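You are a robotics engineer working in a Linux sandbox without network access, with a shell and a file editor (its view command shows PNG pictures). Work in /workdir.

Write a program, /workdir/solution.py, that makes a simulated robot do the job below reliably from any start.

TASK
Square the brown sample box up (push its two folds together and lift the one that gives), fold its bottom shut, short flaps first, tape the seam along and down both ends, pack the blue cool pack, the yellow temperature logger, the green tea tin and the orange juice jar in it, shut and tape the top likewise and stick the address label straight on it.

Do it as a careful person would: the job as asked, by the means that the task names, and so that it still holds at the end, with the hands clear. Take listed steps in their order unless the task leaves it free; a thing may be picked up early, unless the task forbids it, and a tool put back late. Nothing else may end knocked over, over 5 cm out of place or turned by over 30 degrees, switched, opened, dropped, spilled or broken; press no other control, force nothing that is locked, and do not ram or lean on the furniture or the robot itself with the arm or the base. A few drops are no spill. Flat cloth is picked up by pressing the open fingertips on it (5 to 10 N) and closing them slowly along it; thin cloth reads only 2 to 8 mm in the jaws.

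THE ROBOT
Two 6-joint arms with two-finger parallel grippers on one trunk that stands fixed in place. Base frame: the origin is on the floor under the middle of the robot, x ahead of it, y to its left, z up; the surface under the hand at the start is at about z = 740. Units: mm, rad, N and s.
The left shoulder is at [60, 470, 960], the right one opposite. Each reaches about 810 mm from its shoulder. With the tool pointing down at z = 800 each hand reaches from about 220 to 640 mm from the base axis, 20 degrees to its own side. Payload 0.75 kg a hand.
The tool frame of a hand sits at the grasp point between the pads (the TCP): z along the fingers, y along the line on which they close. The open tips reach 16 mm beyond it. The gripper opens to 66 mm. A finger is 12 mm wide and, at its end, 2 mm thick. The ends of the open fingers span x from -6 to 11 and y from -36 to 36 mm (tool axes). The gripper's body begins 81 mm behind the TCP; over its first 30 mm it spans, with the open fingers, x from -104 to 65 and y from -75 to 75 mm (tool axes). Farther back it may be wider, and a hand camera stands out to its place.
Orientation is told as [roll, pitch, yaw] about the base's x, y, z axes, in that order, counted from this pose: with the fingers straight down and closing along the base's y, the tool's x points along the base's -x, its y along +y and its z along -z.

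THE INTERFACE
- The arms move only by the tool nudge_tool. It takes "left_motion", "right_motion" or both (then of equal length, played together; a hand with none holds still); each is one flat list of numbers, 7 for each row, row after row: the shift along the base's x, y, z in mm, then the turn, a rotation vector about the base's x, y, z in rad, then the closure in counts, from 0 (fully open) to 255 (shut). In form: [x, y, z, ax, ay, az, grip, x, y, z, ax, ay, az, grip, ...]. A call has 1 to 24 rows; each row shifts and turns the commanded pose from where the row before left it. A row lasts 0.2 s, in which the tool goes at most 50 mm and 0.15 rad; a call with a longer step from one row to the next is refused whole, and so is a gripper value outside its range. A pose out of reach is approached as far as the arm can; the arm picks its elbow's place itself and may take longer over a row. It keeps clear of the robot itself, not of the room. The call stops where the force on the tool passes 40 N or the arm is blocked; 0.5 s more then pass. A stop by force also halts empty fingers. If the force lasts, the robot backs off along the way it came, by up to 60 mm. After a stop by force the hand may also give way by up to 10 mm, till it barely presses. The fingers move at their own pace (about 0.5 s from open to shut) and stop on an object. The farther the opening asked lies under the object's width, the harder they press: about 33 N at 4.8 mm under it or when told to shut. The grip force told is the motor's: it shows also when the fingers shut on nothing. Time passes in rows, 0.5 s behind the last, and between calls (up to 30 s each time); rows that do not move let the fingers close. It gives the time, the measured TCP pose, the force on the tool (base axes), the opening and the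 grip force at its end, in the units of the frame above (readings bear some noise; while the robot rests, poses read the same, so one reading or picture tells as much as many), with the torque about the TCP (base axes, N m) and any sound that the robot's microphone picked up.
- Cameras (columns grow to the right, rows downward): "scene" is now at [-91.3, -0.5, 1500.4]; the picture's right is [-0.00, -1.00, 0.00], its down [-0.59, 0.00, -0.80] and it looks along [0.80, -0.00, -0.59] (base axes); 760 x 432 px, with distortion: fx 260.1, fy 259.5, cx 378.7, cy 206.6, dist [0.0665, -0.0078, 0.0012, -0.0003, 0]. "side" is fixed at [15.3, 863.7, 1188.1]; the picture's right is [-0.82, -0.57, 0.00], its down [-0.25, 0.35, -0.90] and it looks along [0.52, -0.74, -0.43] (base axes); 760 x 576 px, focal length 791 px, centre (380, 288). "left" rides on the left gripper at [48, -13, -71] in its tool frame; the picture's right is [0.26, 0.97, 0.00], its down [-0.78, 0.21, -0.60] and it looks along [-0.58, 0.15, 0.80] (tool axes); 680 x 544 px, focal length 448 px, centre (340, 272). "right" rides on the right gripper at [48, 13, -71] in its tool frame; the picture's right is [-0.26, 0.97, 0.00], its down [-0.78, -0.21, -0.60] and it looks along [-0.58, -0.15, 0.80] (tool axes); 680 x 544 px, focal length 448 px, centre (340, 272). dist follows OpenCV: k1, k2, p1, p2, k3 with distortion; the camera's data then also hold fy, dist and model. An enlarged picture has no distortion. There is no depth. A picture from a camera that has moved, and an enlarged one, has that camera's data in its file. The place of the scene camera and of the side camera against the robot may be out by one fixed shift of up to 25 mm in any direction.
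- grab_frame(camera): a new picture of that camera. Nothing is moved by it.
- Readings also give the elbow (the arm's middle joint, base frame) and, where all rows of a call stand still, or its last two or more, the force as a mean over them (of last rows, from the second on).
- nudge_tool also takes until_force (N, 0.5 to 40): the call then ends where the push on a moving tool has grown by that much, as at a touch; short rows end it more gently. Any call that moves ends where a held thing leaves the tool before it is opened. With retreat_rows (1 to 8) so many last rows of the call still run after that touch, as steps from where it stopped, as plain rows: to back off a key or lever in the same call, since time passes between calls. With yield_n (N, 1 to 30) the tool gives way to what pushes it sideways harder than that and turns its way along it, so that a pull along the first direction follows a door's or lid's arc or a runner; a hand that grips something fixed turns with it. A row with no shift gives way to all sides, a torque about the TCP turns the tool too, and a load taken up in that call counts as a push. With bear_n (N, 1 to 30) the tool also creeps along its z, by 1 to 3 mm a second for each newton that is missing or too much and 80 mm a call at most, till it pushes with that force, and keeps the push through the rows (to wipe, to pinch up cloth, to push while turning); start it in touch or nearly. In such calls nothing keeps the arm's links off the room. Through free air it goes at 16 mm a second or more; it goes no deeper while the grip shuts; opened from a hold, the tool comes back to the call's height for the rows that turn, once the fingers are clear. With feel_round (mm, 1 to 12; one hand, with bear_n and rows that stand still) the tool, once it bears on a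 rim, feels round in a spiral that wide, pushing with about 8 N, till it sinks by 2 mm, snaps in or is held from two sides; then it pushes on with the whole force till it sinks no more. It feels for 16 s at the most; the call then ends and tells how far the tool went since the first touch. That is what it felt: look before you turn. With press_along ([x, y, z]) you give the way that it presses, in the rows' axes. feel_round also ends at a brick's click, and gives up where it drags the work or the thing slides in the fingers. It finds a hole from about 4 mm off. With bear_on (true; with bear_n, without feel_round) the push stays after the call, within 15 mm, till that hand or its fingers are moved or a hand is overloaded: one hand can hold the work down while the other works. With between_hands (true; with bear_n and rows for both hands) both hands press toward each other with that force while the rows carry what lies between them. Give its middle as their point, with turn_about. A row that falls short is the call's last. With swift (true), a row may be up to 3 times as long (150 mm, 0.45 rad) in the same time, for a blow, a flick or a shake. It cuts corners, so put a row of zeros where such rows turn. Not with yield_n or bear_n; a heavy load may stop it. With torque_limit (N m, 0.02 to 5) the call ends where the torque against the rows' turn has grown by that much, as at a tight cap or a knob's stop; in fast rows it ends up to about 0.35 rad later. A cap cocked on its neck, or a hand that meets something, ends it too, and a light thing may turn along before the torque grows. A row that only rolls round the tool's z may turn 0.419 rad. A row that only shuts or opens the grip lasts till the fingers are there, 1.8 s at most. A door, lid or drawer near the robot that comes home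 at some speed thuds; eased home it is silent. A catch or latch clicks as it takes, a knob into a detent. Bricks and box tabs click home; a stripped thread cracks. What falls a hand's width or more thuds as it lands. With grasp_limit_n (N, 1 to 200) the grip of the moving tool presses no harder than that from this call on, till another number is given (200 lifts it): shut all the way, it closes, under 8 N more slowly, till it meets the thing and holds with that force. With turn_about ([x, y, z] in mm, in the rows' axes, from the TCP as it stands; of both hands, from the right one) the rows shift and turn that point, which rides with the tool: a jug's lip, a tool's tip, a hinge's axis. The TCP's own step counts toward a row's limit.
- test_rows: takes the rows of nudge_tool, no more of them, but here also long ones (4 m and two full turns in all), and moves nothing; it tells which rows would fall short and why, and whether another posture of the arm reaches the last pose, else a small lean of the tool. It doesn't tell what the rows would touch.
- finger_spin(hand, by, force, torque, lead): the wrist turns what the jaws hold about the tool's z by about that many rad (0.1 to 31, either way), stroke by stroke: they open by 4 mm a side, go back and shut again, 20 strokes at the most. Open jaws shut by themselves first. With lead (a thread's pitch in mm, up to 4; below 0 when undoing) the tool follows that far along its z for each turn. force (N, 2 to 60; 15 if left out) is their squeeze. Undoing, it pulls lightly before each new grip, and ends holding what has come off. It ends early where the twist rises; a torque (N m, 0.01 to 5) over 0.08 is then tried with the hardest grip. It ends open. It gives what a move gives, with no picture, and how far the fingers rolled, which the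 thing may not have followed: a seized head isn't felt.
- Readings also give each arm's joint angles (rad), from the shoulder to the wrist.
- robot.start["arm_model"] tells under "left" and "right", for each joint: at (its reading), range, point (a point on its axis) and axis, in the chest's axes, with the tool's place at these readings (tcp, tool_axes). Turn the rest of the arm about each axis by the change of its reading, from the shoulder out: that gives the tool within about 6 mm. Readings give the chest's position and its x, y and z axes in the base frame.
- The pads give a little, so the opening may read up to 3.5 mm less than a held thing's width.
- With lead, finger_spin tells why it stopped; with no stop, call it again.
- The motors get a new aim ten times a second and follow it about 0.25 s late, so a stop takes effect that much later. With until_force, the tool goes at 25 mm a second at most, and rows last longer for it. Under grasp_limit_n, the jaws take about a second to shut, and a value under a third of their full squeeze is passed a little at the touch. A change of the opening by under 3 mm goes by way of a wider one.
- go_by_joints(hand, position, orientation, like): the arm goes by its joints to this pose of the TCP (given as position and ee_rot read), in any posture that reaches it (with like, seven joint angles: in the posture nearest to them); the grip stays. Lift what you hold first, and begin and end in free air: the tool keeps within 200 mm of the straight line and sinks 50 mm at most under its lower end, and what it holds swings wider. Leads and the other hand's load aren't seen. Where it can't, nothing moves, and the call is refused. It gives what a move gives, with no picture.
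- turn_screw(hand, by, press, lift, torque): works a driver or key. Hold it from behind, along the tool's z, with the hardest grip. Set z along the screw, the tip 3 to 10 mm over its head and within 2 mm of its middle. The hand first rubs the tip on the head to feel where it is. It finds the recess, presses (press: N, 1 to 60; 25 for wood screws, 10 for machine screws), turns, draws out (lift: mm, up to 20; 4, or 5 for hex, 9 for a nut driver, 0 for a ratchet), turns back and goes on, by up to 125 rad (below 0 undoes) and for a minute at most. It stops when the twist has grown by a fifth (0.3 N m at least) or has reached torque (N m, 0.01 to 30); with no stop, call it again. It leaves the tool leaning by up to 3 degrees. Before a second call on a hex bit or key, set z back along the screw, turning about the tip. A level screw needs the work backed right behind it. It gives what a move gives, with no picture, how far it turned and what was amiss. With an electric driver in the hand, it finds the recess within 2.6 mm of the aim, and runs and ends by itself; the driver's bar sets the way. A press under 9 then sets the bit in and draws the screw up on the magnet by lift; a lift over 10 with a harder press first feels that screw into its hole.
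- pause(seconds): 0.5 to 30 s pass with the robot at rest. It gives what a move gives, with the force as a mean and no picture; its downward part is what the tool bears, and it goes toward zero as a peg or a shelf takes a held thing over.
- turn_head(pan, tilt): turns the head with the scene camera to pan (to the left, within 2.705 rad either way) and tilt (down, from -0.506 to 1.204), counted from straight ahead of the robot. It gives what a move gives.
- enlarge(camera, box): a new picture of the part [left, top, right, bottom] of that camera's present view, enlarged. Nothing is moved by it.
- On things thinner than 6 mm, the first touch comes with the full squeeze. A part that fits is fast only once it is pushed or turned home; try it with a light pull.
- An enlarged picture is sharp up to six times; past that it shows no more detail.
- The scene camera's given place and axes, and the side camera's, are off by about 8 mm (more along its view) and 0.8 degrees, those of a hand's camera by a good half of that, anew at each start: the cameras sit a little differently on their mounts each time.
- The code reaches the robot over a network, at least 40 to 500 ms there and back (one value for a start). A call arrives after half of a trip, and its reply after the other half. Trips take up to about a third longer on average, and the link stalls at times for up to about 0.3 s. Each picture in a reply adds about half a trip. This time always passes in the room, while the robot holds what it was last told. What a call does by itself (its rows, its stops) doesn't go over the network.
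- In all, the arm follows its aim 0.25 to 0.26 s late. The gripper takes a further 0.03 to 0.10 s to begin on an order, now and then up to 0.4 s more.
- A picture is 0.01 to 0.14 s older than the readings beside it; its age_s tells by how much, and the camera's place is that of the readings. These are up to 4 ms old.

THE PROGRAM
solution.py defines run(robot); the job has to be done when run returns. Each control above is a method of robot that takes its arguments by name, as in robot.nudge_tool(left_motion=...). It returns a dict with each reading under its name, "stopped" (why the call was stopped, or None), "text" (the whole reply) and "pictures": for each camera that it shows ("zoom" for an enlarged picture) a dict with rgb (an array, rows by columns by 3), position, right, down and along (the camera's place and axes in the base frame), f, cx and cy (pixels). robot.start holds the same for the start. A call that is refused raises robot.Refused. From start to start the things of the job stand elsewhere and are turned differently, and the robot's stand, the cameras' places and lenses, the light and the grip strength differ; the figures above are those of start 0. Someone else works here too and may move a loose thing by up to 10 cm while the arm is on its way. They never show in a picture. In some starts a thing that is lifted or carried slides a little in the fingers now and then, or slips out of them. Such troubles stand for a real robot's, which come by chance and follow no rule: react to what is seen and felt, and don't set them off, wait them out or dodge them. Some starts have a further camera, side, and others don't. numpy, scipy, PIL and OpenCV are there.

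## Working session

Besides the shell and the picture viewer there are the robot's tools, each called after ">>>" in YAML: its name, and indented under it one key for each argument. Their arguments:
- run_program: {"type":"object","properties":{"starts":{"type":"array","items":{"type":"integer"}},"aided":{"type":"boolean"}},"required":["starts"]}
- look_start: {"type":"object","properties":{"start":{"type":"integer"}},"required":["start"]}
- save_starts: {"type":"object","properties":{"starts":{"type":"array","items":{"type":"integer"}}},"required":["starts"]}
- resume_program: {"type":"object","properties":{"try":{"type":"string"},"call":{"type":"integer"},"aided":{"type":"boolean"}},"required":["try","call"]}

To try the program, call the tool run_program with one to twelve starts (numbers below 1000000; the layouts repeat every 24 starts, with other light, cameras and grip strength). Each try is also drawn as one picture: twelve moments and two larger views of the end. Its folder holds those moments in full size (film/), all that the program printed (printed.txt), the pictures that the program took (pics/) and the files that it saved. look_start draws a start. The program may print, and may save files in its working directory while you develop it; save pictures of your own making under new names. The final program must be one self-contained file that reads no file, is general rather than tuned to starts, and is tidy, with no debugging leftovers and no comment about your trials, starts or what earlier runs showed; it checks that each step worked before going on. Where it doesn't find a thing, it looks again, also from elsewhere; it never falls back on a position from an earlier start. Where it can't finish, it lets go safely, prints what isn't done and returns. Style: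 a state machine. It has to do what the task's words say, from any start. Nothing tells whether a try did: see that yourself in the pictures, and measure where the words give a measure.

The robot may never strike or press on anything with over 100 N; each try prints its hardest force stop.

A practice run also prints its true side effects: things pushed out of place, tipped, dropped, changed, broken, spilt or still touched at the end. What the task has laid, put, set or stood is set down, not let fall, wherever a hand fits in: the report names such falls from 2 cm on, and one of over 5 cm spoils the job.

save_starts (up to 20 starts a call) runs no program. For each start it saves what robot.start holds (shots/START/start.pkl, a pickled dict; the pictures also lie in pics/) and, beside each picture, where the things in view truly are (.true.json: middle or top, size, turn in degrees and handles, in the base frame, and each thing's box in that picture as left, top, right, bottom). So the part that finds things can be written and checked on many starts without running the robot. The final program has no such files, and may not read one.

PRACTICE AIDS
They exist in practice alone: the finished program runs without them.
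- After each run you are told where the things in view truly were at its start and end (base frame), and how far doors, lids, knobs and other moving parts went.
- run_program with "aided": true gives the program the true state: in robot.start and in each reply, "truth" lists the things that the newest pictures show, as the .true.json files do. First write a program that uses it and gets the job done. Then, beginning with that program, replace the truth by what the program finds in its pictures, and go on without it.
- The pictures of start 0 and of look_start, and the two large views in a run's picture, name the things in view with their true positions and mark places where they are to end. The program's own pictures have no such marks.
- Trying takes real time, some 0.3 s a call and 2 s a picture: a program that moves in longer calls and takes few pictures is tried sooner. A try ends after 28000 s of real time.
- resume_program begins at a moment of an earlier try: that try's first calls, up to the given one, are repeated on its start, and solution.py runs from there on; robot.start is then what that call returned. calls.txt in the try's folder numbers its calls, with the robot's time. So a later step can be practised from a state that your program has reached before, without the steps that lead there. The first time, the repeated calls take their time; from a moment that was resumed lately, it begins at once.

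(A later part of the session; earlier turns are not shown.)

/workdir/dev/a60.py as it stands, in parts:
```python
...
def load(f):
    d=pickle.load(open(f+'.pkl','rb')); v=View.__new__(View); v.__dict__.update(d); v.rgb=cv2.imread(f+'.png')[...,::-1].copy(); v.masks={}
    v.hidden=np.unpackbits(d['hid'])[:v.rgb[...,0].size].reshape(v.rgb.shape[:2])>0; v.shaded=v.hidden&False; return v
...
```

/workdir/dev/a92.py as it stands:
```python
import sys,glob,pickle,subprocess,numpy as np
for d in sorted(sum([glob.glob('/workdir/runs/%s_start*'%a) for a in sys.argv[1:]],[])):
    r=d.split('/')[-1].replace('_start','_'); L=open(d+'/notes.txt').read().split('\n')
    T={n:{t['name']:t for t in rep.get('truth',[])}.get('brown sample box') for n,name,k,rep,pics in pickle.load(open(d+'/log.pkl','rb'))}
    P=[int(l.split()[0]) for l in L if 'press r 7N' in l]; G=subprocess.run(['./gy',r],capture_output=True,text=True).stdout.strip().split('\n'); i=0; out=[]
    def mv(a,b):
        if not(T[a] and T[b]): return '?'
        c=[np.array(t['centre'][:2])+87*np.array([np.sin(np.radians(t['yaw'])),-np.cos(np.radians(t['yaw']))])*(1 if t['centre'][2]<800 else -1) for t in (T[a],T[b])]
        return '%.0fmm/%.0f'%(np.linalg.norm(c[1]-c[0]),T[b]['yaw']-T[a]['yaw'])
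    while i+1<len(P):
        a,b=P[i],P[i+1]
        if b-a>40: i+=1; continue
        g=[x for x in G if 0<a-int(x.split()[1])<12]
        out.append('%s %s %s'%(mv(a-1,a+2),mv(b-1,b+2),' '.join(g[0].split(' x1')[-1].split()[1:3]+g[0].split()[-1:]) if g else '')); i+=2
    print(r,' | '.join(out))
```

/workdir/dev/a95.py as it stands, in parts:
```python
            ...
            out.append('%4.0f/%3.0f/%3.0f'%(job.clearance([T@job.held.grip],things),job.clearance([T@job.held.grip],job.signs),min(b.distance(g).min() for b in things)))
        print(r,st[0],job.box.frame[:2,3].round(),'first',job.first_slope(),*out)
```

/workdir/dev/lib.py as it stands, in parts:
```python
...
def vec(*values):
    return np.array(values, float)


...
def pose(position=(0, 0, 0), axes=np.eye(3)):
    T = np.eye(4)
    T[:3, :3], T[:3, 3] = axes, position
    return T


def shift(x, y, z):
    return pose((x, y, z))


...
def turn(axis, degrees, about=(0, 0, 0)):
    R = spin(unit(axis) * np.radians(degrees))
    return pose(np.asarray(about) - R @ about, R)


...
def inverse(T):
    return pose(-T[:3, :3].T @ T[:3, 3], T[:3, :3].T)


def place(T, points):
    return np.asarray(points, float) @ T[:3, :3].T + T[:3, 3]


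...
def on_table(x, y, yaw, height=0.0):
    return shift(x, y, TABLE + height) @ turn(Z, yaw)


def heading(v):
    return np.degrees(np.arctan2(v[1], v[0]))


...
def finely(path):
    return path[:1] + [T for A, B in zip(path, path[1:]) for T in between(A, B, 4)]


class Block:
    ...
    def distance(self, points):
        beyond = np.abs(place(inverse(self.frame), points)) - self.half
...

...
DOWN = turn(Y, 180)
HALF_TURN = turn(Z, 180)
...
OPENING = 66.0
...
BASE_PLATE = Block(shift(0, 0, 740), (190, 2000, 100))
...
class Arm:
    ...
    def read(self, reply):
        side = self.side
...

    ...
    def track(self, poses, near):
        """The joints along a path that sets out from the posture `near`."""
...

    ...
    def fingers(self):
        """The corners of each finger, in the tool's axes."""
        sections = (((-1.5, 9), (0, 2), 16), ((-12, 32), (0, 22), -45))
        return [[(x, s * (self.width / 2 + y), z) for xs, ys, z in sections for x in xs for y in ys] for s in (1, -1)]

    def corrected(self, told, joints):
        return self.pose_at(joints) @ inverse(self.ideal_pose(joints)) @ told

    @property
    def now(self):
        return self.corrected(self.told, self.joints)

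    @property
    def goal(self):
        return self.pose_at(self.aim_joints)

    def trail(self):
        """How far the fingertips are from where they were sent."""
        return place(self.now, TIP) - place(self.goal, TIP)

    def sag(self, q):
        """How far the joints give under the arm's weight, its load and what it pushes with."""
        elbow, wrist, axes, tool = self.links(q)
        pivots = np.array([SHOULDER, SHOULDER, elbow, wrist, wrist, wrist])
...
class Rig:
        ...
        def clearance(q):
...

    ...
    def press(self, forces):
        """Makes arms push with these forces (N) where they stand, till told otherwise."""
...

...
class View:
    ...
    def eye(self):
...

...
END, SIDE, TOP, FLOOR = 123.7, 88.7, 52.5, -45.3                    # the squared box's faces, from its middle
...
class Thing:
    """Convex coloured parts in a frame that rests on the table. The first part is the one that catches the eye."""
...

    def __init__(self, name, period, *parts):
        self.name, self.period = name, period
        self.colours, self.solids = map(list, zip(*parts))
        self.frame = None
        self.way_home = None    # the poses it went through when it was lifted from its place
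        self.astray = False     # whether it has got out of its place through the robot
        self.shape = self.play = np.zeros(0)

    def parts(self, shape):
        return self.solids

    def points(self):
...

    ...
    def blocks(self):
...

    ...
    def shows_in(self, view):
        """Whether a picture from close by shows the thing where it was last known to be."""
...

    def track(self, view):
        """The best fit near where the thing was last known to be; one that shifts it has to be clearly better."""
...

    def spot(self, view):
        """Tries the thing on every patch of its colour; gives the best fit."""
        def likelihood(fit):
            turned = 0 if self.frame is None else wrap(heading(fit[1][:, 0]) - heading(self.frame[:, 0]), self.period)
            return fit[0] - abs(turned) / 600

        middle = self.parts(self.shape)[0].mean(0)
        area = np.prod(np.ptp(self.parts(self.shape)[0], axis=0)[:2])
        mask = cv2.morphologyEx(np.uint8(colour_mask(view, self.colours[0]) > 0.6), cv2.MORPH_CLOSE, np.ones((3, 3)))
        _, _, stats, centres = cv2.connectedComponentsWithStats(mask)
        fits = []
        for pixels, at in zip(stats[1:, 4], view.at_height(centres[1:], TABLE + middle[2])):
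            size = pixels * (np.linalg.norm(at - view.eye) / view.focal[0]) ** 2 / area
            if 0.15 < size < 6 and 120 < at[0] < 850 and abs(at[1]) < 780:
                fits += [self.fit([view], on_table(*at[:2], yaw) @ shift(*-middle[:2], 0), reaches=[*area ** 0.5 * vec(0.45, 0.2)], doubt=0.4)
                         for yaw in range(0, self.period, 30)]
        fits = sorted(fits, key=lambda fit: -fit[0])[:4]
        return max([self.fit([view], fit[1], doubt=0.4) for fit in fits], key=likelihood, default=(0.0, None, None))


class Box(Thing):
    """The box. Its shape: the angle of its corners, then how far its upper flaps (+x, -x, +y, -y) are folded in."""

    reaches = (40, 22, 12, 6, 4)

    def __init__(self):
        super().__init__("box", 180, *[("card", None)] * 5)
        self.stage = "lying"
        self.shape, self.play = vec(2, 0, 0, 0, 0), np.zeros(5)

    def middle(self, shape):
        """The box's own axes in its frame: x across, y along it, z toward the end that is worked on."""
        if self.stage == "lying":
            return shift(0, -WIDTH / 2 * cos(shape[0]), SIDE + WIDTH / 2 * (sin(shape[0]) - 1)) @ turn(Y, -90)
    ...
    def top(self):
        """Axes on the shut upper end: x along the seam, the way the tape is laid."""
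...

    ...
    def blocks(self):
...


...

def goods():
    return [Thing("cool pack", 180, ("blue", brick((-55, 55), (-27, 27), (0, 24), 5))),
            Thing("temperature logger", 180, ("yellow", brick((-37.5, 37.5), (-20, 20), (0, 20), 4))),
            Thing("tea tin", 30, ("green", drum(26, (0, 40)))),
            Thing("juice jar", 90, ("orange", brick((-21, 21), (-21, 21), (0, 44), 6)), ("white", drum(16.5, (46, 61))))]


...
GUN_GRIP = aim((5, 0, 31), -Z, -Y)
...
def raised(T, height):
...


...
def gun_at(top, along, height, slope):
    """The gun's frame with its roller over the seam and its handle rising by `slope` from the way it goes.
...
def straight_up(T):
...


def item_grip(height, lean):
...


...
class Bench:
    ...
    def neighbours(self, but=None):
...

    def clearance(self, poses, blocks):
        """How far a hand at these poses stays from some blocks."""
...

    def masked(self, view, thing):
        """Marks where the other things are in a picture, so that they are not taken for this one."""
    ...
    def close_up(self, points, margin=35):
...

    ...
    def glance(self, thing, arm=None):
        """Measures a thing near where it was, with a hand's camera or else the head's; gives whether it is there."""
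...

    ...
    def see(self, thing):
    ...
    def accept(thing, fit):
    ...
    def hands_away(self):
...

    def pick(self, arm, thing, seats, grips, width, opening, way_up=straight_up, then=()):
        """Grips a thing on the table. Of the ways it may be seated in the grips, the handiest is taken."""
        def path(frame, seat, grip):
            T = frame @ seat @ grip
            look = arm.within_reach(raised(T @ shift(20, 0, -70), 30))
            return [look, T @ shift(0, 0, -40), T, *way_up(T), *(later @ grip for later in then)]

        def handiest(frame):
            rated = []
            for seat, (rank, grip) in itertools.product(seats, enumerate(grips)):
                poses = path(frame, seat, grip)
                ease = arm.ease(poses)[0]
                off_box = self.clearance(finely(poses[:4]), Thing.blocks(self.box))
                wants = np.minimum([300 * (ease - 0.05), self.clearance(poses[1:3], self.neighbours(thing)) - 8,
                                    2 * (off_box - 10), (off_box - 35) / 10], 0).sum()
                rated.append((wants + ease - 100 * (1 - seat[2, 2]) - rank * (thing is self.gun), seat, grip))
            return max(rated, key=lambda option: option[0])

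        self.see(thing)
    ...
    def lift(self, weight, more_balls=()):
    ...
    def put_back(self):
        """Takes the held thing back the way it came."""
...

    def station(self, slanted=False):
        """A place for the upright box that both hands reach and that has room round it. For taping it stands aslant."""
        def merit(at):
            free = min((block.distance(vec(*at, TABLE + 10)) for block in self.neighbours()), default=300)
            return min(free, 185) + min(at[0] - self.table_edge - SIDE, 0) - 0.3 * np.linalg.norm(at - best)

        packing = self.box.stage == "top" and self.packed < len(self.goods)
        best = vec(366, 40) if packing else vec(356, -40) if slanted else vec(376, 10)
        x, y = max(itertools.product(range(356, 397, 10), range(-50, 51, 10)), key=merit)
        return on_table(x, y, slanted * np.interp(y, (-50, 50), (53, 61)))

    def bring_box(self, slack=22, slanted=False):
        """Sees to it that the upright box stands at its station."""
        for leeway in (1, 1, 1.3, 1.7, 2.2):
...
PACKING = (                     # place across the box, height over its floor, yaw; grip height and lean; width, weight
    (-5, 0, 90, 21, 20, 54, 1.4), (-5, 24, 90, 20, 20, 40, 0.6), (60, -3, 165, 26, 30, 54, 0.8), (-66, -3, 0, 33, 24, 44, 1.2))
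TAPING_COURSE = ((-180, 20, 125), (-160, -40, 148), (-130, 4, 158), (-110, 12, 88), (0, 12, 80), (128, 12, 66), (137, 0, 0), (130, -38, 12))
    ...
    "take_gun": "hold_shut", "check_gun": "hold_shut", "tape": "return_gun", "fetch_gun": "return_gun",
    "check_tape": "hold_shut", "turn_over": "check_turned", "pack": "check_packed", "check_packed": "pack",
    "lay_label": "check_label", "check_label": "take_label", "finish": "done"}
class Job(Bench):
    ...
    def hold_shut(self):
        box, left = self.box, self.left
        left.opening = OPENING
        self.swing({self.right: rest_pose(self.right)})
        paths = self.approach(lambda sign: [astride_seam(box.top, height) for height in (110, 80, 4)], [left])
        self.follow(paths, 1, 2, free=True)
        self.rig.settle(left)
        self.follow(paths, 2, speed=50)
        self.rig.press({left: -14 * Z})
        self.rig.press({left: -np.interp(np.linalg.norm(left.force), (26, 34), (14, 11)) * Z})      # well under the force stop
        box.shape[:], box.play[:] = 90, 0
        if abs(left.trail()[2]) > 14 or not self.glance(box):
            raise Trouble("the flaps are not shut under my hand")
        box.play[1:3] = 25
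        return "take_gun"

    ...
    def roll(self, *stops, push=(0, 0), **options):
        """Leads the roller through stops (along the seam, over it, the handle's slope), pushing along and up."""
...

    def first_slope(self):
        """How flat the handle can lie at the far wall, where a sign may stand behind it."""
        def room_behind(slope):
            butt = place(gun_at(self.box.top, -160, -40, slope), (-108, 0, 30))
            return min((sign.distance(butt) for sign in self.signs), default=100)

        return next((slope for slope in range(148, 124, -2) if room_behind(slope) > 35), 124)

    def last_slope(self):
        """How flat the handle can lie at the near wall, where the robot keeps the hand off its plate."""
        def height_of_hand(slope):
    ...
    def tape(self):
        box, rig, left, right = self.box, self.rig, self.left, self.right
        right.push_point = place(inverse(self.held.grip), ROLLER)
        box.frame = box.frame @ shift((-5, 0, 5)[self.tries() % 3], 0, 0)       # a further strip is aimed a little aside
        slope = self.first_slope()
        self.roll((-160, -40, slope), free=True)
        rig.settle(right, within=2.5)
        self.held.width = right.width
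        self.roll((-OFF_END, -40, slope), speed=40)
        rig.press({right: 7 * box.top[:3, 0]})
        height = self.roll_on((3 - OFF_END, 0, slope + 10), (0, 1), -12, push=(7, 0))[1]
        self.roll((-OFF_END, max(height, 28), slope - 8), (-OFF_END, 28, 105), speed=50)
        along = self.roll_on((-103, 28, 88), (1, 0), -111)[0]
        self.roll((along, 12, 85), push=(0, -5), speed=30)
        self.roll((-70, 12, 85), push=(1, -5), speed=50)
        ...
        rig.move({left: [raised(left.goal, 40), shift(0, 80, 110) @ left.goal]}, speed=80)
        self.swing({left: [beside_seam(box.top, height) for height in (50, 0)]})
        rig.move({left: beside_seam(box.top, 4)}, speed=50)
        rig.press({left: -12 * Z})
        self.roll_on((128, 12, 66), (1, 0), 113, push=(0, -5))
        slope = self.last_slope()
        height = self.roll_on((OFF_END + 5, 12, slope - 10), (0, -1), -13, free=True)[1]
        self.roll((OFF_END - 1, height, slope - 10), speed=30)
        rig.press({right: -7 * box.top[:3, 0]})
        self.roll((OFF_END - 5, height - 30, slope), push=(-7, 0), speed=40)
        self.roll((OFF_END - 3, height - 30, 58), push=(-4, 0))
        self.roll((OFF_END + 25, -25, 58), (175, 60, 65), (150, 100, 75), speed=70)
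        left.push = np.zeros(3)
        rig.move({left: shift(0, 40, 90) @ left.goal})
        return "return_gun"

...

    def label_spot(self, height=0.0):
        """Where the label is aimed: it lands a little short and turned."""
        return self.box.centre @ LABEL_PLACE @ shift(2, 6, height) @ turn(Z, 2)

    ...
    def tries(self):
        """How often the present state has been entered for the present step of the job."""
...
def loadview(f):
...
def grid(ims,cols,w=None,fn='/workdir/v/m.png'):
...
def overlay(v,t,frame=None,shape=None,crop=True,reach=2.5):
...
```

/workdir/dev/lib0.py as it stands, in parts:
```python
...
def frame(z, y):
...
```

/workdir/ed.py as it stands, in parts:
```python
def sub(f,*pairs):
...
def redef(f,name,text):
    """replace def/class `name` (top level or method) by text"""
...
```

```bash
cd /workdir && cp -r src /tmp/src_066 && python3 - <<'E'
from ed import *
redef(60,'station','''
    def station(self, slanted=False):
        """A place for the upright box that both hands reach and that has room round it. For taping it stands aslant."""
        def merit(frame):
            free = min((block.distance(place(frame, 10 * Z)) for block in self.neighbours()), default=300)
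            taping = gun_at(frame @ inverse(self.box.frame) @ self.box.top, *TAPING_COURSE[1]) @ GUN_GRIP
            wants = [free - 185, frame[0, 3] - self.table_edge - SIDE, slanted and self.clearance([taping], self.neighbours(self.gun)) / 2 - 6]
            return np.minimum(wants, 0).sum() - 0.3 * np.linalg.norm(frame[:2, 3] - best)

        packing = self.box.stage == "top" and self.packed < len(self.goods)
        best = vec(366, 40) if packing else vec(356, -40) if slanted else vec(376, 10)
        return max((on_table(x, y, slanted * (57 + 0.08 * y)) for x in range(356, 397, 10) for y in range(-50, 51, 10)), key=merit)
''')
redef(60,'first_slope','''
    def first_slope(self):
        """How flat the handle can lie at the far wall, where a sign may stand behind it or a thing under the hand."""
        def has_room(slope):
            gun = gun_at(self.box.top, -160, -40, slope)
            return (all(sign.distance(place(gun, (-108, 0, 30))) > 35 for sign in self.signs)
                    and self.clearance([gun @ self.held.grip], self.neighbours()) > 0)

        return next(filter(has_room, range(148, 124, -2)), 124)
''')
sub(60,'''        box.frame = box.frame @ shift((-5, 0, 5)[self.tries() % 3], 0, 0)       # a further strip is aimed a little aside
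        slope = self.first_slope()
        self.roll((-160, -40, slope), free=True)
''','''        box.frame = box.frame @ shift((4, 0, -4)[self.tries() % 3], 0, 0)       # a further strip is aimed a little aside
        for slope in range(self.first_slope(), 115, -8):
            self.roll((-160, -40, slope), free=True)
            if right.trail()[2] < 12:
                break
''',
'''        rig.press({right: -7 * box.top[:3, 0]})
''','''        rig.press({right: -7 * box.top[:3, 0], left: 3 * box.top[:3, 0] - 13 * Z})
''')
E
grep -n "hold_shut" -A8 runs/066_start103/notes.txt | cut -c1-220 | head -70; python3 dev/a92.py 066 | head -40
```

```text
35:== hold_shut bottom call 135 t 271 cpu 19
36-  141 see box q 0.92  [351.  -45.8] 52.2 [89.1 50.1 42.6 88.  88. ] br[-86.6  -1.2  -1.3] ba[86.6 -1.7 -1.3] le[  1.4 120.7  -1.3] bbf=46 bw=90 fbf=46 ftf=1 lbf=88 lw=90 rbf=87
37-    146 press l 14N off [ 0.2 -3.7 -2.2] F [-4.8  6.  24.4]
38-    147 press l 14N off [ 0.2 -3.6 -2.2] F [-4.4  8.3 25.4]
39-  M 147 trail [ 0.2 -3.6 -2.2]
40-  148 see box q 0.86  [351.1 -44.3] 51.7 [90. 90. 90. 90. 90.] br[-87.8  -2.7  -1.3] ba[85.4 -1.7 -1.3] le[ -1.  119.9  -1.3] ri[  -0.6 -123.7   -1.3] bbf=90 bw=90 fbf=90 ftf=1 lbf=90 lw=90 rbf=90 rw=90
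41-== take_gun bottom call 149 t 303 cpu 19
42-  150 see tape gun q 0.87  [ 359.5 -328.4] 1.7  no truth
43-  M 150 room tape gun box 77 others 36 ease 0.07
--
91:== hold_shut bottom call 215 t 449 cpu 23
92-  219 see box q 0.72  [355.3 -55.1] 62.6 [90. 90. 90. 90. 90.] br[-87.3  -0.7  -1.3] ba[86.2 -1.6 -1.3] le[  0.  120.5  -1.3] ri[  -1.1 -122.8   -1.3] bbf=90 bw=90 fbf=90 ftf=1 lbf=90 lw=90 rbf=90 rw=90
93-    226 press l 14N off [-1.5 -2.7 -2.5] F [-6.2  8.5 28.9]
94-    227 press l 12N off [-1.7 -3.  -2.5] F [-6.6 11.5 23.3]
95-  M 227 trail [-1.7 -3.  -2.5]
96-  228 see box q 0.48 LOST [355.3 -55.1] 62.6 [90. 90. 90. 90. 90.] br[-90.4  -1.2  -1.3] ba[83.1 -2.1 -1.3] le[ -3.1 120.   -1.3] ri[  -4.2 -123.3   -1.3] bbf=90 bw=90 fbf=90 ftf=2 lbf=90 lw=90 rbf=90 rw=90
97:  T 228 hold_shut the flaps are not shut under my hand
98:== hold_shut bottom call 233 t 484 cpu 24
99-  237 see box q 0.75  [353.9 -53.3] 62.6 [90. 90. 90. 90. 90.] br[-86.9  -0.9  -1.3] ba[86.6 -1.9 -1.3] le[  0.4 120.2  -1.3] ri[  -0.8 -123.1   -1.3] bbf=90 btf=1 bw=90 fbf=90 lbf=90 lw=90 rbf=90 rw=90
100-    241 press l 14N off [-1.1 -2.  -2.5] F [-8.4 13.3 25.5]
101-    242 press l 13N off [-1.2 -2.2 -2.5] F [-6.5 10.3 21.7]
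102-  M 242 trail [-1.2 -2.2 -2.5]
103-  243 see box q 0.49 LOST [353.9 -53.3] 62.6 [90. 90. 90. 90. 90.] br[-90.5  -0.5  -1.3] ba[83.  -1.5 -1.3] le[ -3.2 120.7  -1.3] ri[  -3.9 -123.5   -1.3] bbf=90 btf=-1 bw=90 fbf=90 lbf=90 lw=90 rbf=90 rw=90
104:  T 243 hold_shut the flaps are not shut under my hand
105:== hold_shut bottom call 248 t 515 cpu 25
106-  252 see box q 0.80  [353.3 -52.2] 62.6 [90. 90. 90. 90. 90.] br[-88.1  -1.1  -1.3] ba[85.4 -2.  -1.3] le[ -0.9 120.1  -1.3] ri[  -1.9 -123.2   -1.3] bbf=90 bw=90 fbf=90 ftf=1 lbf=90 lw=90 rbf=90 rw=90
107-    255 press l 14N off [ 2.   0.2 -2.3] F [-5.5  8.6 27.1]
108-    256 press l 13N off [ 1.7 -0.  -2.3] F [-6.2  9.7 23.7]
109-  M 256 trail [ 1.7 -0.  -2.3]
110-  257 see box q 0.57  [353.  -52.1] 62.1 [90. 90. 90. 90. 90.] br[-89.4  -1.8  -1.3] ba[84.1 -1.2 -1.3] le[ -3.2 120.2  -1.3] ri[  -1.6 -124.    -1.3] bbf=90 bw=90 fbf=90 lbf=90 lw=90 rbf=90 rw=90
111-== take_gun bottom call 258 t 533 cpu 26
112-  259 see tape gun q 0.87  [ 361.6 -331.1] 1.3  no truth
113-  M 259 room tape gun box 91 others 33 ease 0.07
--
161:== hold_shut bottom call 326 t 681 cpu 29
162-  330 see box q 0.63  [355.1 -55.2] 66.5 [90. 90. 90. 90. 90.] br[-85.5  -0.8  -1.3] ba[88.2 -2.3 -1.3] le[  3.  120.   -1.3] ri[  -0.3 -123.1   -1.3] bbf=90 bw=90 fbf=90 ftf=1 lbf=90 lw=90 rbf=90 rw=90
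163-    333 press l 14N off [-0.1 -0.4 -2.6] F [-7.2 11.9 26.3]
164-    334 press l 13N off [-0.3 -0.9 -2.4] F [-5.7  5.4 26.2]
165-  M 334 trail [-0.3 -0.9 -2.4]
166-  335 see box q 0.56  [354.3 -57.3] 66.6 [90. 90. 90. 90. 90.] br[-85.5  -0.5  -1.3] ba[88.2 -2.3 -1.3] le[  3.2 120.1  -1.3] ri[  -0.1 -123.8   -1.3] bbf=90 bw=90 fbf=90 ftf=3 lbf=90 lw=90 rbf=90 rw=90
167-== take_gun bottom call 336 t 699 cpu 30
168-  337 see tape gun q 0.87  [ 359.6 -327.2] 1.7  no truth
169-  M 337 room tape gun box 93 others 37 ease 0.07
--
286:== hold_shut top call 589 t 1197 cpu 43
287-  596 see box q 0.95  [357.2 -41.3] 52.8 [89.8 49.3 44.9 88.  88. ] br[86.5  0.1 -0.5] ba[-86.5  -1.2  -0.5] le[ -0.8 120.9  -0.5] bbf=90 btf=46 bw=90 fbf=90 ftf=46 lbf=90 ltf=87 lw=90 rtf=87
288-    599 press l 14N off [-0.3 -3.9 -1.5] F [-2.9  8.4 28.5]
289-    600 press l 13N off [-0.4 -3.9 -1.6] F [-2.9  4.8 27. ]
290-  M 600 trail [-0.4 -3.9 -1.6]
291-  601 see box q 0.99  [356.5 -41.1] 52.7 [90. 90. 90. 90. 90.] br[86.8 -0.4 -0.5] ba[-86.2  -2.1  -0.5] le[ -0.7 120.2  -0.5] bbf=90 btf=90 bw=90 fbf=90 ftf=90 lbf=90 ltf=90 lw=90 rtf=90
292-== take_gun top call 602 t 1222 cpu 43
293-  603 see tape gun q 0.87  [ 362.1 -328. ] 1.4  no truth
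294-  M 603 room tape gun box 82 others 36 ease 0.07
066_100 0mm/0 0mm/0 w-24:y-5/-11 w-50:y1/-11* ### | 0mm/0 0mm/0 w-23:y0/-11* w-59:y-1/-12** ###
066_101 0mm/0 0mm/0 w-16:y6/-6* w-40:y13/-6* ### | 0mm/0 0mm/0 w-18:y0/-9* w-60:y6/-10** ###
066_102 0mm/0 0mm/0 w-27:y-4/-11 w-53:y2/-11* ### | 0mm/0 0mm/0 w-18:y-1/-10* w-60:y5/-10** ###
066_103 0mm/0 16mm/9 w-21:y-10/-10 w-55:y-2/-9 #.. | 0mm/0 6mm/3 w-17:y-17/-11 w-51:y-14/-12 #.. | 0mm/0 8mm/5 w-16:y-5/-11* w-53:y3/-12* ### | 0mm/0 0mm/0 w-36:y5/-9* w-69:y11/-8** ###
066_105 0mm/0 2mm/2 w-21:y-3/-10* w-45:y3/-9* ### | 0mm/0 0mm/0 w-24:y5/-8* w-60:y7/-9** ###
066_106 1mm/0 4mm/1 w-27:y3/-9 w-49:y6/-8* ### | 1mm/0 1mm/0 w-27:y7/-7* w-59:y11/-8** ###
066_109 0mm/0 0mm/0 w-23:y-3/-10 w-48:y2/-10* ### | 1mm/0 0mm/0 w-27:y7/-6* w-64:y13/-7** ###
066_117 0mm/0 0mm/0 w-25:y-0/-8* w-52:y4/-9* ###
066_96 0mm/0 1mm/0 w-24:y6/-6* w-50:y11/-6* ###
066_97 0mm/0 2mm/0 w-26:y-8/-10 w-55:y-3/-10* ### | 0mm/0 0mm/0 w-22:y-3/-9* w-56:y-0/-10** ###
066_98 0mm/0 1mm/0 w-29:y-4/-9 w-57:y2/-9* ### | 0mm/0 0mm/0 w-22:y6/-6* w-61:y15/-5** ###
066_99 1mm/0 3mm/2 w-18:y-3/-7* w-44:y2/-7* ### | 0mm/0 0mm/0 w-22:y5/-7* w-62:y14/-6** ###
```

```bash
cd /workdir && python3 - <<'E'
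import re,glob,pickle,numpy as np
for f in sorted(glob.glob('runs/066_start*/notes.txt')):
    t=open(f).read(); L={n:rep for n,name,k,rep,p in pickle.load(open(f.replace('notes.txt','log.pkl'),'rb'))}
    out=[]
    for m in re.finditer(r'== tape .*?(?=== )',t,re.S):
        p=re.findall(r'(\d+) press l 12N',m.group(0)); 
        if p:
            n=int(p[0]); out.append(max(np.linalg.norm(L[i]['left_contact_force']) for i in range(n,n+9) if i in L and 'left_contact_force' in L[i]).round())
    print(f[5:18],out)
E
```

```text
066_start100/ [np.float64(24.0), np.float64(26.0)]
066_start101/ [np.float64(23.0), np.float64(27.0)]
066_start102/ [np.float64(23.0), np.float64(25.0)]
066_start103/ [np.float64(23.0), np.float64(25.0), np.float64(24.0), np.float64(24.0)]
066_start105/ [np.float64(24.0), np.float64(25.0)]
066_start106/ [np.float64(23.0), np.float64(24.0)]
066_start109/ [np.float64(24.0), np.float64(28.0)]
066_start117/ [np.float64(23.0)]
066_start96/n [np.float64(23.0)]
066_start97/n [np.float64(24.0), np.float64(28.0)]
066_start98/n [np.float64(25.0), np.float64(25.0)]
066_start99/n [np.float64(24.0), np.float64(28.0)]
```

```bash
cd /workdir && python3 - <<'E'
from ed import *
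sub(60,'3 * box.top[:3, 0] - 13 * Z','3 * box.top[:3, 0] - 14 * Z',
'''        if abs(left.trail()[2]) > 14 or not self.glance(box):
''','''        view = self.masked(self.close_up(box.points()), box)
        fit = box.track(view)
        if abs(left.trail()[2]) > 14 or not (fit[0] > 0.65 and self.accept(box, fit) or box.shows_in(view)):
''')
sub(50,'''    reaches = (40, 22, 12, 6, 4)
''','''    reaches = (40, 22, 12, 6, 4)
    glimpse = 0.3
''')
E
grep -n -B3 -A22 " T " runs/066_start117/notes.txt | cut -c1-200 | head -60; cat dev/off.py; python3 mont.py v/m.png 2 700 runs/066_start117/views/0363_head.png runs/066_start117/views/0365_left.png
```

```text
136-  343 see juice jar q 0.88  [396.7 254.7] -19.7  true off [-1.4  0.8 30. ] yaw 0.2 tilt 0
137-  M 345 shows juice jar 0.83 true off [-1.4  0.8 30. ] yaw 0.2 tilt 0
138-  ! 348 ['stopped in row 8 (left hand): the held thing left the tool; the commanded pose is now the measured one']
139:  T 348 pack stopped in row 8 (left hand): the held thing left the tool; the commanded pose is now the measured one
140-== check_packed top call 352 t 620 cpu 25
141-  M 354 in box [1672, 2308, 2120, 0]
142-  M 356 in box [1699, 2342, 2138, 0]
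143-  M 358 in box [1354, 2208, 2093, 0]
144:  T 358 check_packed the juice jar is not in the box
145-== pack top call 362 t 638 cpu 25
146-  363 see juice jar q 0.73  [396.5 248.1] -21.7  true off [-0.6  7.1 22. ] yaw 0.1 tilt 90
147-  M 363 room juice jar box 56 others 262 ease 0.25
148-  365 see juice jar q 0.54  [395.9 246.4] -21.3  true off [-0.6  9.  22. ] yaw -0.3 tilt 90
149-  M 367 shows juice jar 0.62 true off [-0.6  9.  22. ] yaw -0.3 tilt 90
150-  372 see box q 0.93  [378.8   8.5] -1.8 [ 90.2 -33.1 -29.9  -0.1   0.8] br[87.8  0.7 -0.5] ba[-85.3   0.   -0.5] le[  1.  122.5  -0.5] bbf=90 btf=-34 bw=90 fbf=90 ftf=-34 lbf=90 lw=90
151:  T 383 pack the juice jar does not go down into the box
152-== check_packed top call 393 t 691 cpu 27
153-  M 395 in box [1606, 2287, 2094, 0]
154-  M 397 in box [1719, 2300, 2122, 0]
155-  M 399 in box [1233, 2280, 2091, 0]
156:  T 399 check_packed the juice jar is not in the box
157-== pack top call 403 t 709 cpu 27
158-  404 see juice jar q 0.74  [391.7 258.2] -20.2  true off [-0.6  7.  22. ] yaw 0.7 tilt 90
159-  M 404 room juice jar box 65 others 271 ease 0.25
160-  406 see juice jar q 0.54  [391.3 256.5] -20.2  true off [-0.8  8.7 22. ] yaw 0.6 tilt 90
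161-  M 408 shows juice jar 0.60 true off [-0.8  8.7 22. ] yaw 0.6 tilt 90
162-  413 see box q 0.92  [362.9  11. ] -1.8 [ 90.2 -33.1 -29.7  -0.1   0.8] br[88.6  0.2 -0.5] ba[-85.5  -0.6  -0.5] le[  0.7 121.9  -0.5] bbf=90 btf=-34 bw=90 fbf=90 ftf=-34 lbf=90 lw=90
163-  415 see box q 0.92  [362.9  11. ] -1.9 [ 90.3 -33.4 -29.7  -0.1   0.7] br[88.7  0.3 -0.5] ba[-85.4  -0.8  -0.5] le[  0.6 121.8  -0.5] bbf=90 btf=-34 bw=90 fbf=90 ftf=-34 lbf=90 lw=90
164:  T 423 pack the juice jar does not go down into the box
165-== check_packed top call 433 t 762 cpu 28
166-  M 435 in box [1565, 2308, 2102, 0]
167-  M 437 in box [1686, 2301, 2124, 0]
168-  M 439 in box [1173, 2239, 2095, 0]
169:  T 439 check_packed the juice jar is not in the box
170-== pack top call 443 t 780 cpu 29
171-  444 see juice jar q 0.73  [393.9 259.1] -19.9  true off [-0.8  7.  22. ] yaw 0.4 tilt 90
172-  M 444 room juice jar box 64 others 269 ease 0.25
173-  446 see juice jar q 0.54  [393.6 257.3] -19.7  true off [-1.1  8.8 22. ] yaw 0.1 tilt 90
174-  M 448 shows juice jar 0.59 true off [-1.1  8.8 22. ] yaw 0.1 tilt 90
175-  453 see box q 0.91  [350.6  12.3] -1.3 [ 90.1 -32.4 -34.3  -0.1   0.8] br[87.9 -0.  -0.5] ba[-85.2  -0.2  -0.5] le[  1.3 121.4  -0.5] bbf=90 btf=-34 bw=90 fbf=90 ftf=-34 lbf=90 lw=90
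176:  T 461 pack the juice jar does not go down into the box
177-== check_packed top call 471 t 831 cpu 30
178-  M 473 in box [1156, 2254, 2044, 0]
179-  M 475 in box [1502, 2234, 2094, 0]
180-  M 477 in box [1068, 2237, 1998, 0]
181:  T 477 check_packed the juice jar is not in the box
182-== pack top call 481 t 846 cpu 30
183-  482 see juice jar q 0.74  [392.7 257.5] -19.8  true off [-0.7  7.6 22. ] yaw 0.2 tilt 90
184-  M 482 room juice jar box 62 others 270 ease 0.25
185-  484 see juice jar q 0.54  [392.3 255.6] -19.3  true off [-1.   9.6 22. ] yaw -0.3 tilt 90
186-  M 487 shows juice jar 0.60 true off [-1.   9.6 22. ] yaw -0.3 tilt 90
187-  492 see box q 0.91  [337.3  13.8] -0.2 [ 90.2 -29.8 -34.5  -0.2   0.7] br[87.1  0.7 -0.5] ba[-86.9  -1.2  -0.5] le[ -0.2 121.7  -0.5] bbf=90 btf=-34 bw=90 fbf=90 ftf=-34 lbf=90 lw=90
188:  T 502 pack the juice jar does not go down into the box
189-== check_packed top call 512 t 900 cpu 32
190-  M 514 in box [1116, 2296, 2036, 0]
191-  M 516 in box [1429, 2244, 2094, 0]
192-  M 518 in box [932, 1725, 2001, 0]
193:  T 518 check_packed the juice jar is not in the box
# ---- offline helpers
import pickle,glob,os,sys,json
from PIL import Image
np.set_printoptions(precision=1, suppress=True, linewidth=200)
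def loadview(f):
    f=f[:-4]; v=View.__new__(View); v.__dict__.update(pickle.load(open(f+'.pkl','rb'))); v.rgb=np.array(Image.open(f+'.png').convert('RGB')); v.file=f; v.masks={}; v.shaded=np.zeros(v.rgb.shape[:2],bool); v.hidden=np.unpackbits(v.hid).reshape(-1)[:v.shaded.size].reshape(v.shaded.shape)>0 if hasattr(v,'hid') else v.shaded; return v
def views(run,pat='*'): return [loadview(f) for f in sorted(glob.glob(f'/workdir/runs/{run}/views/{pat}.png'))]
class FakeRobot:
    def __init__(s,i=3): s.start=pickle.load(open(f'/workdir/shots/{i}/start.pkl','rb'))
def grid(ims,cols,w=None,fn='/workdir/v/m.png'):
    w=w or ims[0].shape[1]; ims=[cv2.resize(i if i.ndim==3 else np.dstack([i]*3),(w,int(i.shape[0]*w/i.shape[1])),interpolation=cv2.INTER_AREA) for i in ims]; rows=[]
    for a in range(0,len(ims),cols):
        r=ims[a:a+cols]; h=max(i.shape[0] for i in r); r=np.hstack([np.pad(i,((0,h-i.shape[0]),(0,0),(0,0))) for i in r]); rows.append(np.pad(r,((0,0),(0,w*cols-r.shape[1]),(0,0))))
    Image.fromarray(np.vstack(rows).astype(np.uint8)).save(fn)
def overlay(v,t,frame=None,shape=None,crop=True,reach=2.5):
    frame=t.frame if frame is None else frame; parts=[place(frame,p) for p in t.parts(t.shape if shape is None else shape)]; o=Outline(v,t.colours,parts,reach); P=np.vstack(parts); px=v.project(P)
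    lo=np.clip(px.min(0)-25,0,np.array(v.rgb.shape[1::-1])-40).astype(int) if crop else np.zeros(2,int); hi=np.clip(px.max(0)+25,lo+40,v.rgb.shape[1::-1]).astype(int) if crop else np.array(v.rgb.shape[1::-1])
    k=520/(hi-lo).max(); im=v.rgb.copy(); m=v.hidden|v.shaded; im[m]=im[m]*.6+(0,0,70); im=cv2.resize(im[lo[1]:hi[1],lo[0]:hi[0]],None,fx=k,fy=k,interpolation=cv2.INTER_CUBIC); Q=lambda p:np.int32(np.clip((p-lo+.5)*k,-5000,5000))
    for p in parts: cv2.polylines(im,[cv2.convexHull(Q(v.project(p)))],True,(0,255,255),1)
    for p in o.found[o.good]: cv2.circle(im,tuple(Q(p).tolist()),2,(255,0,255),-1)
    return np.pad(im,((0,0),(0,max(0,520-im.shape[1])),(0,0)))
def allthings(): return {t.name:t for t in [Box(),TapeGun(),Label(),*goods()]}
def loadfits(run):
    r='/workdir/runs/'+run.replace('_','_start'); out=[]
    for f in pickle.load(open(r+'/fits.pkl','rb')):
        f['run']=r; out.append(f)
    return out
def openfit(f):
    t=allthings()[f['name']]; t.shape,t.play=f['shape'].copy(),f['play'].copy()
    if f['stage']: t.stage=f['stage']
    vs=[loadview(f"{f['run']}/views/{tag}.pkl") for tag in f['views']]
    for v,s in zip(vs,f['shaded']): v.shaded=np.unpackbits(s)[:v.hidden.size].reshape(v.hidden.shape)>0
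    return t,vs
```

View /workdir/v/m.png

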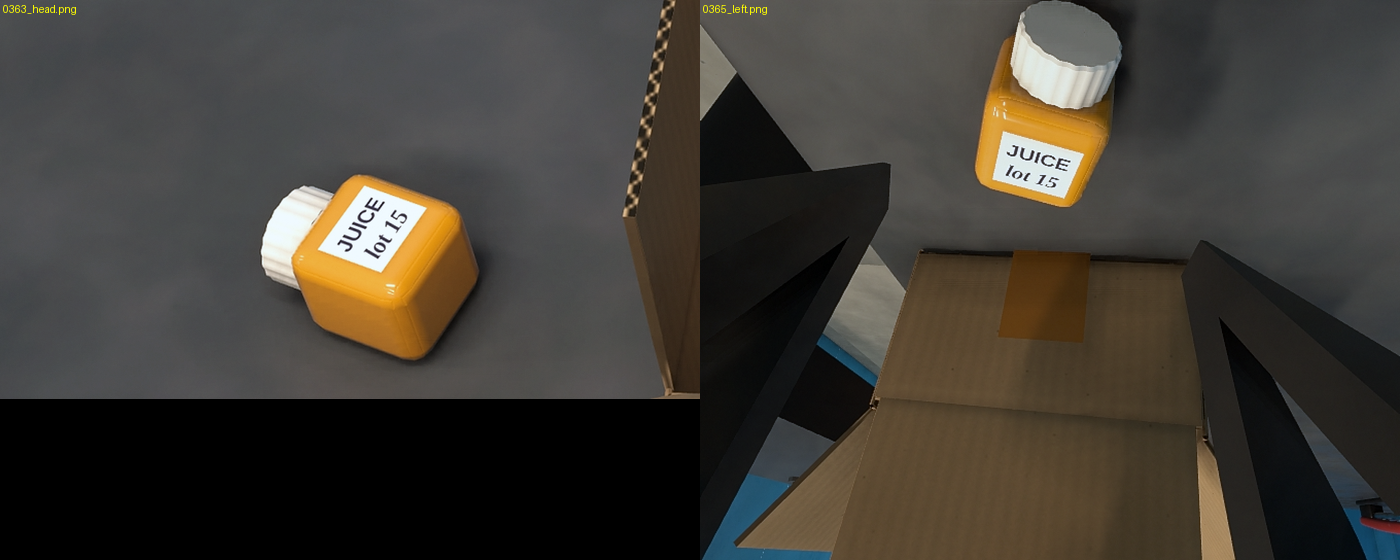

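```bash
cd /workdir; cat > dev/a97.py <<'E'
import sys,re; sys.path.insert(0,'/workdir/dev')
from lib import *
P=[]
for f in sorted(glob.glob('/workdir/runs/06[3-6]_start*/log.pkl')):
    for n,name,k,rep,p in pickle.load(open(f,'rb')):
        for s in ('left','right'):
            if s+'_position' in rep:
                T=pose(rep[s+'_position'],Rotation.from_euler('xyz',rep[s+'_ee_rot']).as_matrix())@DOWN
                P.append((*place(T,-95*Z),*place(T,-200*Z),s=='left','out of reach' in rep['text']))
P=np.array(P)
for c,nm in ((0,'body'),(3,'wrist')):
  print(nm)
  for x in range(60,320,20):
    print(x,*[ (lambda m:'%s z %.0f y %.0f n %d'%('RL'[s],P[m,c+2].min(),P[m][P[m,c+2].argmin(),c+1],m.sum()) if m.any() else '-')((P[:,c]>=x)&(P[:,c]<x+20)&(P[:,6]==s)) for s in (1,0)],sep=' | ')
for i in range(24):
    T={t['name']:t for f in glob.glob(f'/workdir/shots/{i}/pics/*.true.json') for t in json.load(open(f))['things']}
    print(i,*[np.round(T[n]['centre'][:2]) for k in ('pack','logger','tin','jar') for n in T if n.endswith(k)],end=' ;; ' if i%2==0 else '\n')
E
python3 dev/a97.py
```

```text
body
60 | - | R z 916 y 87 n 52
80 | - | R z 917 y 46 n 53
100 | - | R z 919 y 45 n 14
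120 | - | R z 917 y -90 n 22
140 | L z 994 y 79 n 4 | R z 914 y -92 n 99
160 | L z 938 y 74 n 12 | R z 912 y -72 n 117
180 | L z 895 y 190 n 65 | R z 909 y -57 n 79
200 | L z 886 y 96 n 112 | R z 912 y -30 n 106
220 | L z 859 y 179 n 182 | R z 867 y -174 n 78
240 | L z 887 y 93 n 239 | R z 867 y -180 n 67
260 | L z 856 y -10 n 1182 | R z 863 y -135 n 195
280 | L z 845 y 316 n 1381 | R z 866 y -155 n 3085
300 | L z 819 y 223 n 1098 | R z 861 y -107 n 1751
wrist
60 | - | R z 943 y -54 n 48
80 | - | R z 972 y -213 n 97
100 | L z 1049 y 158 n 4 | R z 963 y -81 n 138
120 | L z 993 y 154 n 1 | R z 972 y -174 n 104
140 | L z 992 y 146 n 14 | R z 917 y -219 n 67
160 | L z 993 y 291 n 39 | R z 975 y -143 n 40
180 | L z 962 y 240 n 106 | R z 915 y -238 n 72
200 | L z 960 y 167 n 847 | R z 915 y -248 n 173
220 | L z 919 y 343 n 820 | R z 915 y -251 n 448
240 | L z 917 y 380 n 391 | R z 914 y -212 n 342
260 | L z 920 y 260 n 364 | R z 918 y -375 n 250
280 | L z 879 y 308 n 1231 | R z 917 y -450 n 3515
300 | L z 873 y 366 n 741 | R z 916 y -242 n 952
0 [582. 355.] [520. 529.] [444. 345.] [375. 510.] ;; 1 [476. 340.] [332. 525.] [317. 358.] [442. 497.]
2 [388. 288.] [515. 210.] [422. 435.] [593. 337.] ;; 3 [585. 454.] [416. 466.] [301. 328.] [407. 358.]
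4 [628. 291.] [437. 331.] [387. 452.] [355. 304.] ;; 5 [643. 384.] [482. 451.] [386. 446.] [402. 351.]
6 [454. 355.] [681. 257.] [332. 302.] [561. 248.] ;; 7 [502. 464.] [430. 342.] [346. 442.] [470. 251.]
8 [638. 383.] [373. 544.] [300. 356.] [521. 368.] ;; 9 [487. 307.] [428. 439.] [298. 250.] [451. 192.]
10 [594. 260.] [446. 345.] [291. 262.] [383. 221.] ;; 11 [514. 537.] [685. 375.] [347. 464.] [407. 548.]
12 [559. 400.] [384. 381.] [322. 268.] [424. 273.] ;; 13 [604. 320.] [480. 380.] [401. 324.] [445. 502.]
14 [540. 480.] [440. 443.] [314. 599.] [339. 448.] ;; 15 [486. 399.] [694. 358.] [391. 453.] [503. 520.]
16 [480. 355.] [657. 423.] [463. 456.] [363. 521.] ;; 17 [580. 315.] [391. 275.] [413. 361.] [476. 282.]
18 [463. 279.] [319. 331.] [432. 402.] [596. 369.] ;; 19 [469. 426.] [431. 553.] [322. 418.] [327. 545.]
20 [495. 310.] [399. 330.] [407. 213.] [250. 317.] ;; 21 [642. 286.] [323. 392.] [502. 277.] [401. 258.]
22 [614.  90.] [424. 436.] [374. 322.] [296. 336.] ;; 23 [559. 427.] [646. 229.] [308. 325.] [316. 433.]
```

```bash
cd /workdir && python3 - <<'E'
from ed import *
sub(50,'''    def spot(self, view):
        """Tries the thing on every patch of its colour; gives the best fit."""
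''','''    def stances(self):
        """The shapes in which the thing is looked for when it has been lost."""
        return [self.shape]

    def spot(self, view):
        """The best fit anywhere in a picture."""
        fits, known = [], self.shape
        for self.shape in self.stances():
            fits.append(self.try_patches(view))
        self.shape = known
        return max(fits, key=lambda fit: fit[0])

    def try_patches(self, view):
        """Tries the thing on every patch of its colour; gives the best fit."""
''',
'''    def spot(self, view):
        fits, known = [], self.shape
        for self.shape in [vec(angle, 0, 0, 0, 0) for angle in (2, 45, 88)] if self.stage == "lying" else [known]:
            fits.append(super().spot(view))
        self.shape = known
        return max(fits, key=lambda fit: fit[0])
''','''    def stances(self):
        return [vec(angle, 0, 0, 0, 0) for angle in (2, 45, 88)] if self.stage == "lying" else [self.shape]
''',
'''def goods():
''','''class Vessel(Thing):
    """A thing that may fall over. Its shape: the angle by which its top is tipped toward its frame's x."""

    def __init__(self, name, period, *parts):
        super().__init__(name, period, *parts)
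        self.shape, self.play = vec(0), vec(0)

    @property
    def period(self):
        return 360 if self.shape[0] else self.symmetry

    def seat(self, shape):
        """The vessel's own axes in its frame."""
        width, _, height = np.ptp(np.vstack(self.solids), axis=0)
        return shift(-height / 2, 0, width / 2 + 1) @ turn(Y, 90) if shape[0] else np.eye(4)

    def parts(self, shape):
        return [place(self.seat(shape), part) for part in self.solids]

    def stances(self):
        return [vec(0), vec(90)] if self.astray else [self.shape]


def goods():
''',
'Thing("tea tin"','Vessel("tea tin"','Thing("juice jar"','Vessel("juice jar"',
'''    def __init__(self, name, period, *parts):
        self.name, self.period = name, period
''','''    def __init__(self, name, symmetry, *parts):
        self.name, self.symmetry = name, symmetry
''',
'''    def __init__(self, name, period, *parts):
        super().__init__(name, period, *parts)
''','''    def __init__(self, *description):
        super().__init__(*description)
''',
'''    def parts(self, shape):
        return self.solids
''','''    @property
    def period(self):
        """The angle by which the thing can be turned on the table and look the same."""
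        return self.symmetry

    def parts(self, shape):
        return self.solids
''')
sub(60,'''        def handiest(frame):
            rated = []
            for seat, (rank, grip) in itertools.product(seats, enumerate(grips)):
                poses = path(frame, seat, grip)
                ease = arm.ease(poses)[0]
                off_box = self.clearance(finely(poses[:4]), Thing.blocks(self.box))
                wants = np.minimum([300 * (ease - 0.05), self.clearance(poses[1:3], self.neighbours(thing)) - 8,
                                    2 * (off_box - 10), (off_box - 35) / 10], 0).sum()
                rated.append((wants + ease - 100 * (1 - seat[2, 2]) - rank * (thing is self.gun), seat, grip))
            return max(rated, key=lambda option: option[0])
''','''        def handiest(frame):
            return max(((self.handiness(arm, thing, path(frame, seat, grip)) - 100 * (1 - seat[2, 2]) - rank * (thing is not self.label),
                         seat, grip) for seat in seats for rank, grip in enumerate(grips)), key=lambda option: option[0])
''',
'''    def pick(self, arm, thing,''','''    def handiness(self, arm, thing, poses):
        """How well a hand gets at a thing along a path, the third pose of which is the grip."""
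        ease, off_box = arm.ease(poses)[0], self.clearance(finely(poses[:4]), Thing.blocks(self.box))
        wants = [300 * (ease - 0.05), self.clearance(poses[1:3], self.neighbours(thing)) - 8, 2 * (off_box - 10), (off_box - 35) / 10,
                 BASE_PLATE.distance(place(poses[2], -150 * Z)) - 65]
        return ease + np.minimum(wants, 0).sum()

    def pick(self, arm, thing,''',
'''    def label_spot(self''','''    def set_upright(self):
        """Stands a vessel up that has fallen over. One that cannot be gripped from its top is first laid another way round."""
        def merit(frame):
            poses = [frame @ grip for grip in [held.grip] + ([] if from_top else grips[:1])]
            return min(self.handiness(left, thing, [raised(T, 110), T @ shift(0, 0, -40), T]) for T in poses)

        left, thing, (*_, width, weight) = self.left, self.goods[self.packed], PACKING[self.packed]
        self.see(thing)
        self.accept(thing, thing.spot(self.masked(self.close_up(thing.points()), thing)))
        if not thing.shape.any():
            return "pack"
        grips = [shift(4, 0, 0) @ item_grip(28, lean) @ turn(Z, roll) for lean, roll in ((38, 180), (53, 0), (85, 0), (85, 180), (120, 0))]
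        thing.way_home = None
        self.pick(left, thing, [turn(Z, 0) @ thing.seat(thing.shape) @ HALF_TURN], grips, width, OPENING)
        self.lift(weight)
        held, from_top = self.held, self.held.grip[2, 2] < -0.4
        homes = [other.way_home[0] for other in self.goods if other.way_home]
        home = max((on_table(*T[:2, 3], yaw) @ (np.eye(4) if from_top else thing.seat(thing.shape) @ HALF_TURN)
                    for T in homes for yaw in range(0, 360, 30)), key=merit)
        thing.way_home, thing.shape = [home, *straight_up(home)], thing.shape * (not from_top)
        self.put_back()
        thing.way_home = None
        self.hands_away()
        return "set_upright"

    def label_spot(self''',
'"check_packed": "pack",','"check_packed": "set_upright",')
E
python3 - <<'E'
import sys; sys.path.insert(0,'/workdir')
from ed import *
sub(50,'@ turn(Y, 90) if shape[0]','@ turn(Y, 90) @ HALF_TURN if shape[0]','''"""The vessel's own axes in its frame."""''','''"""The vessel's own axes in its frame. Where it lies on its side, its own x is up."""''')
sub(60,'[turn(Z, 0) @ thing.seat(thing.shape) @ HALF_TURN]','[thing.seat(thing.shape)]','thing.seat(thing.shape) @ HALF_TURN)','thing.seat(thing.shape))')
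E
cd /workdir; ./b dev/job.py; cat > dev/a98.py <<'E'
import sys,time; sys.path.insert(0,'/workdir/dev')
from lib import *
ims=[]
for n in ('0363_head','0365_left','0404_head','0341_head','0343_left'):
    f=glob.glob('/workdir/runs/066_start117/views/%s.png'%n)
    if not f: continue
    v=loadview(f[0]); j=goods()[3]; j.astray=True
    for j.shape in j.stances():
        t=time.time(); q,F,s=j.try_patches(v); print(n,s,'%.2f'%q,F is not None and (F[:2,3],round(heading(F[:,0]))),'%.1fs'%(time.time()-t))
        if F is not None: ims.append(overlay(v,j,F,s))
grid(ims,4,350)
E
python3 dev/a98.py
```

```text
0363_head [0.] 0.73 (array([396.6, 248.1]), 68) 0.1s
0363_head [90.] 1.00 (array([399.3, 255.7]), 68) 0.2s
0365_left [0.] 0.54 (array([395.9, 246.4]), 69) 0.2s
0365_left [90.] 0.81 (array([399. , 254.4]), 68) 0.4s
0404_head [0.] 0.73 (array([391.7, 258.2]), 70) 0.2s
0404_head [90.] 1.00 (array([394.3, 265.8]), 69) 0.4s
0343_left [0.] 0.88 (array([396.6, 254.8]), 70) 0.2s
0343_left [90.] 0.68 (array([393.2, 246.5]), -111) 0.4s
```

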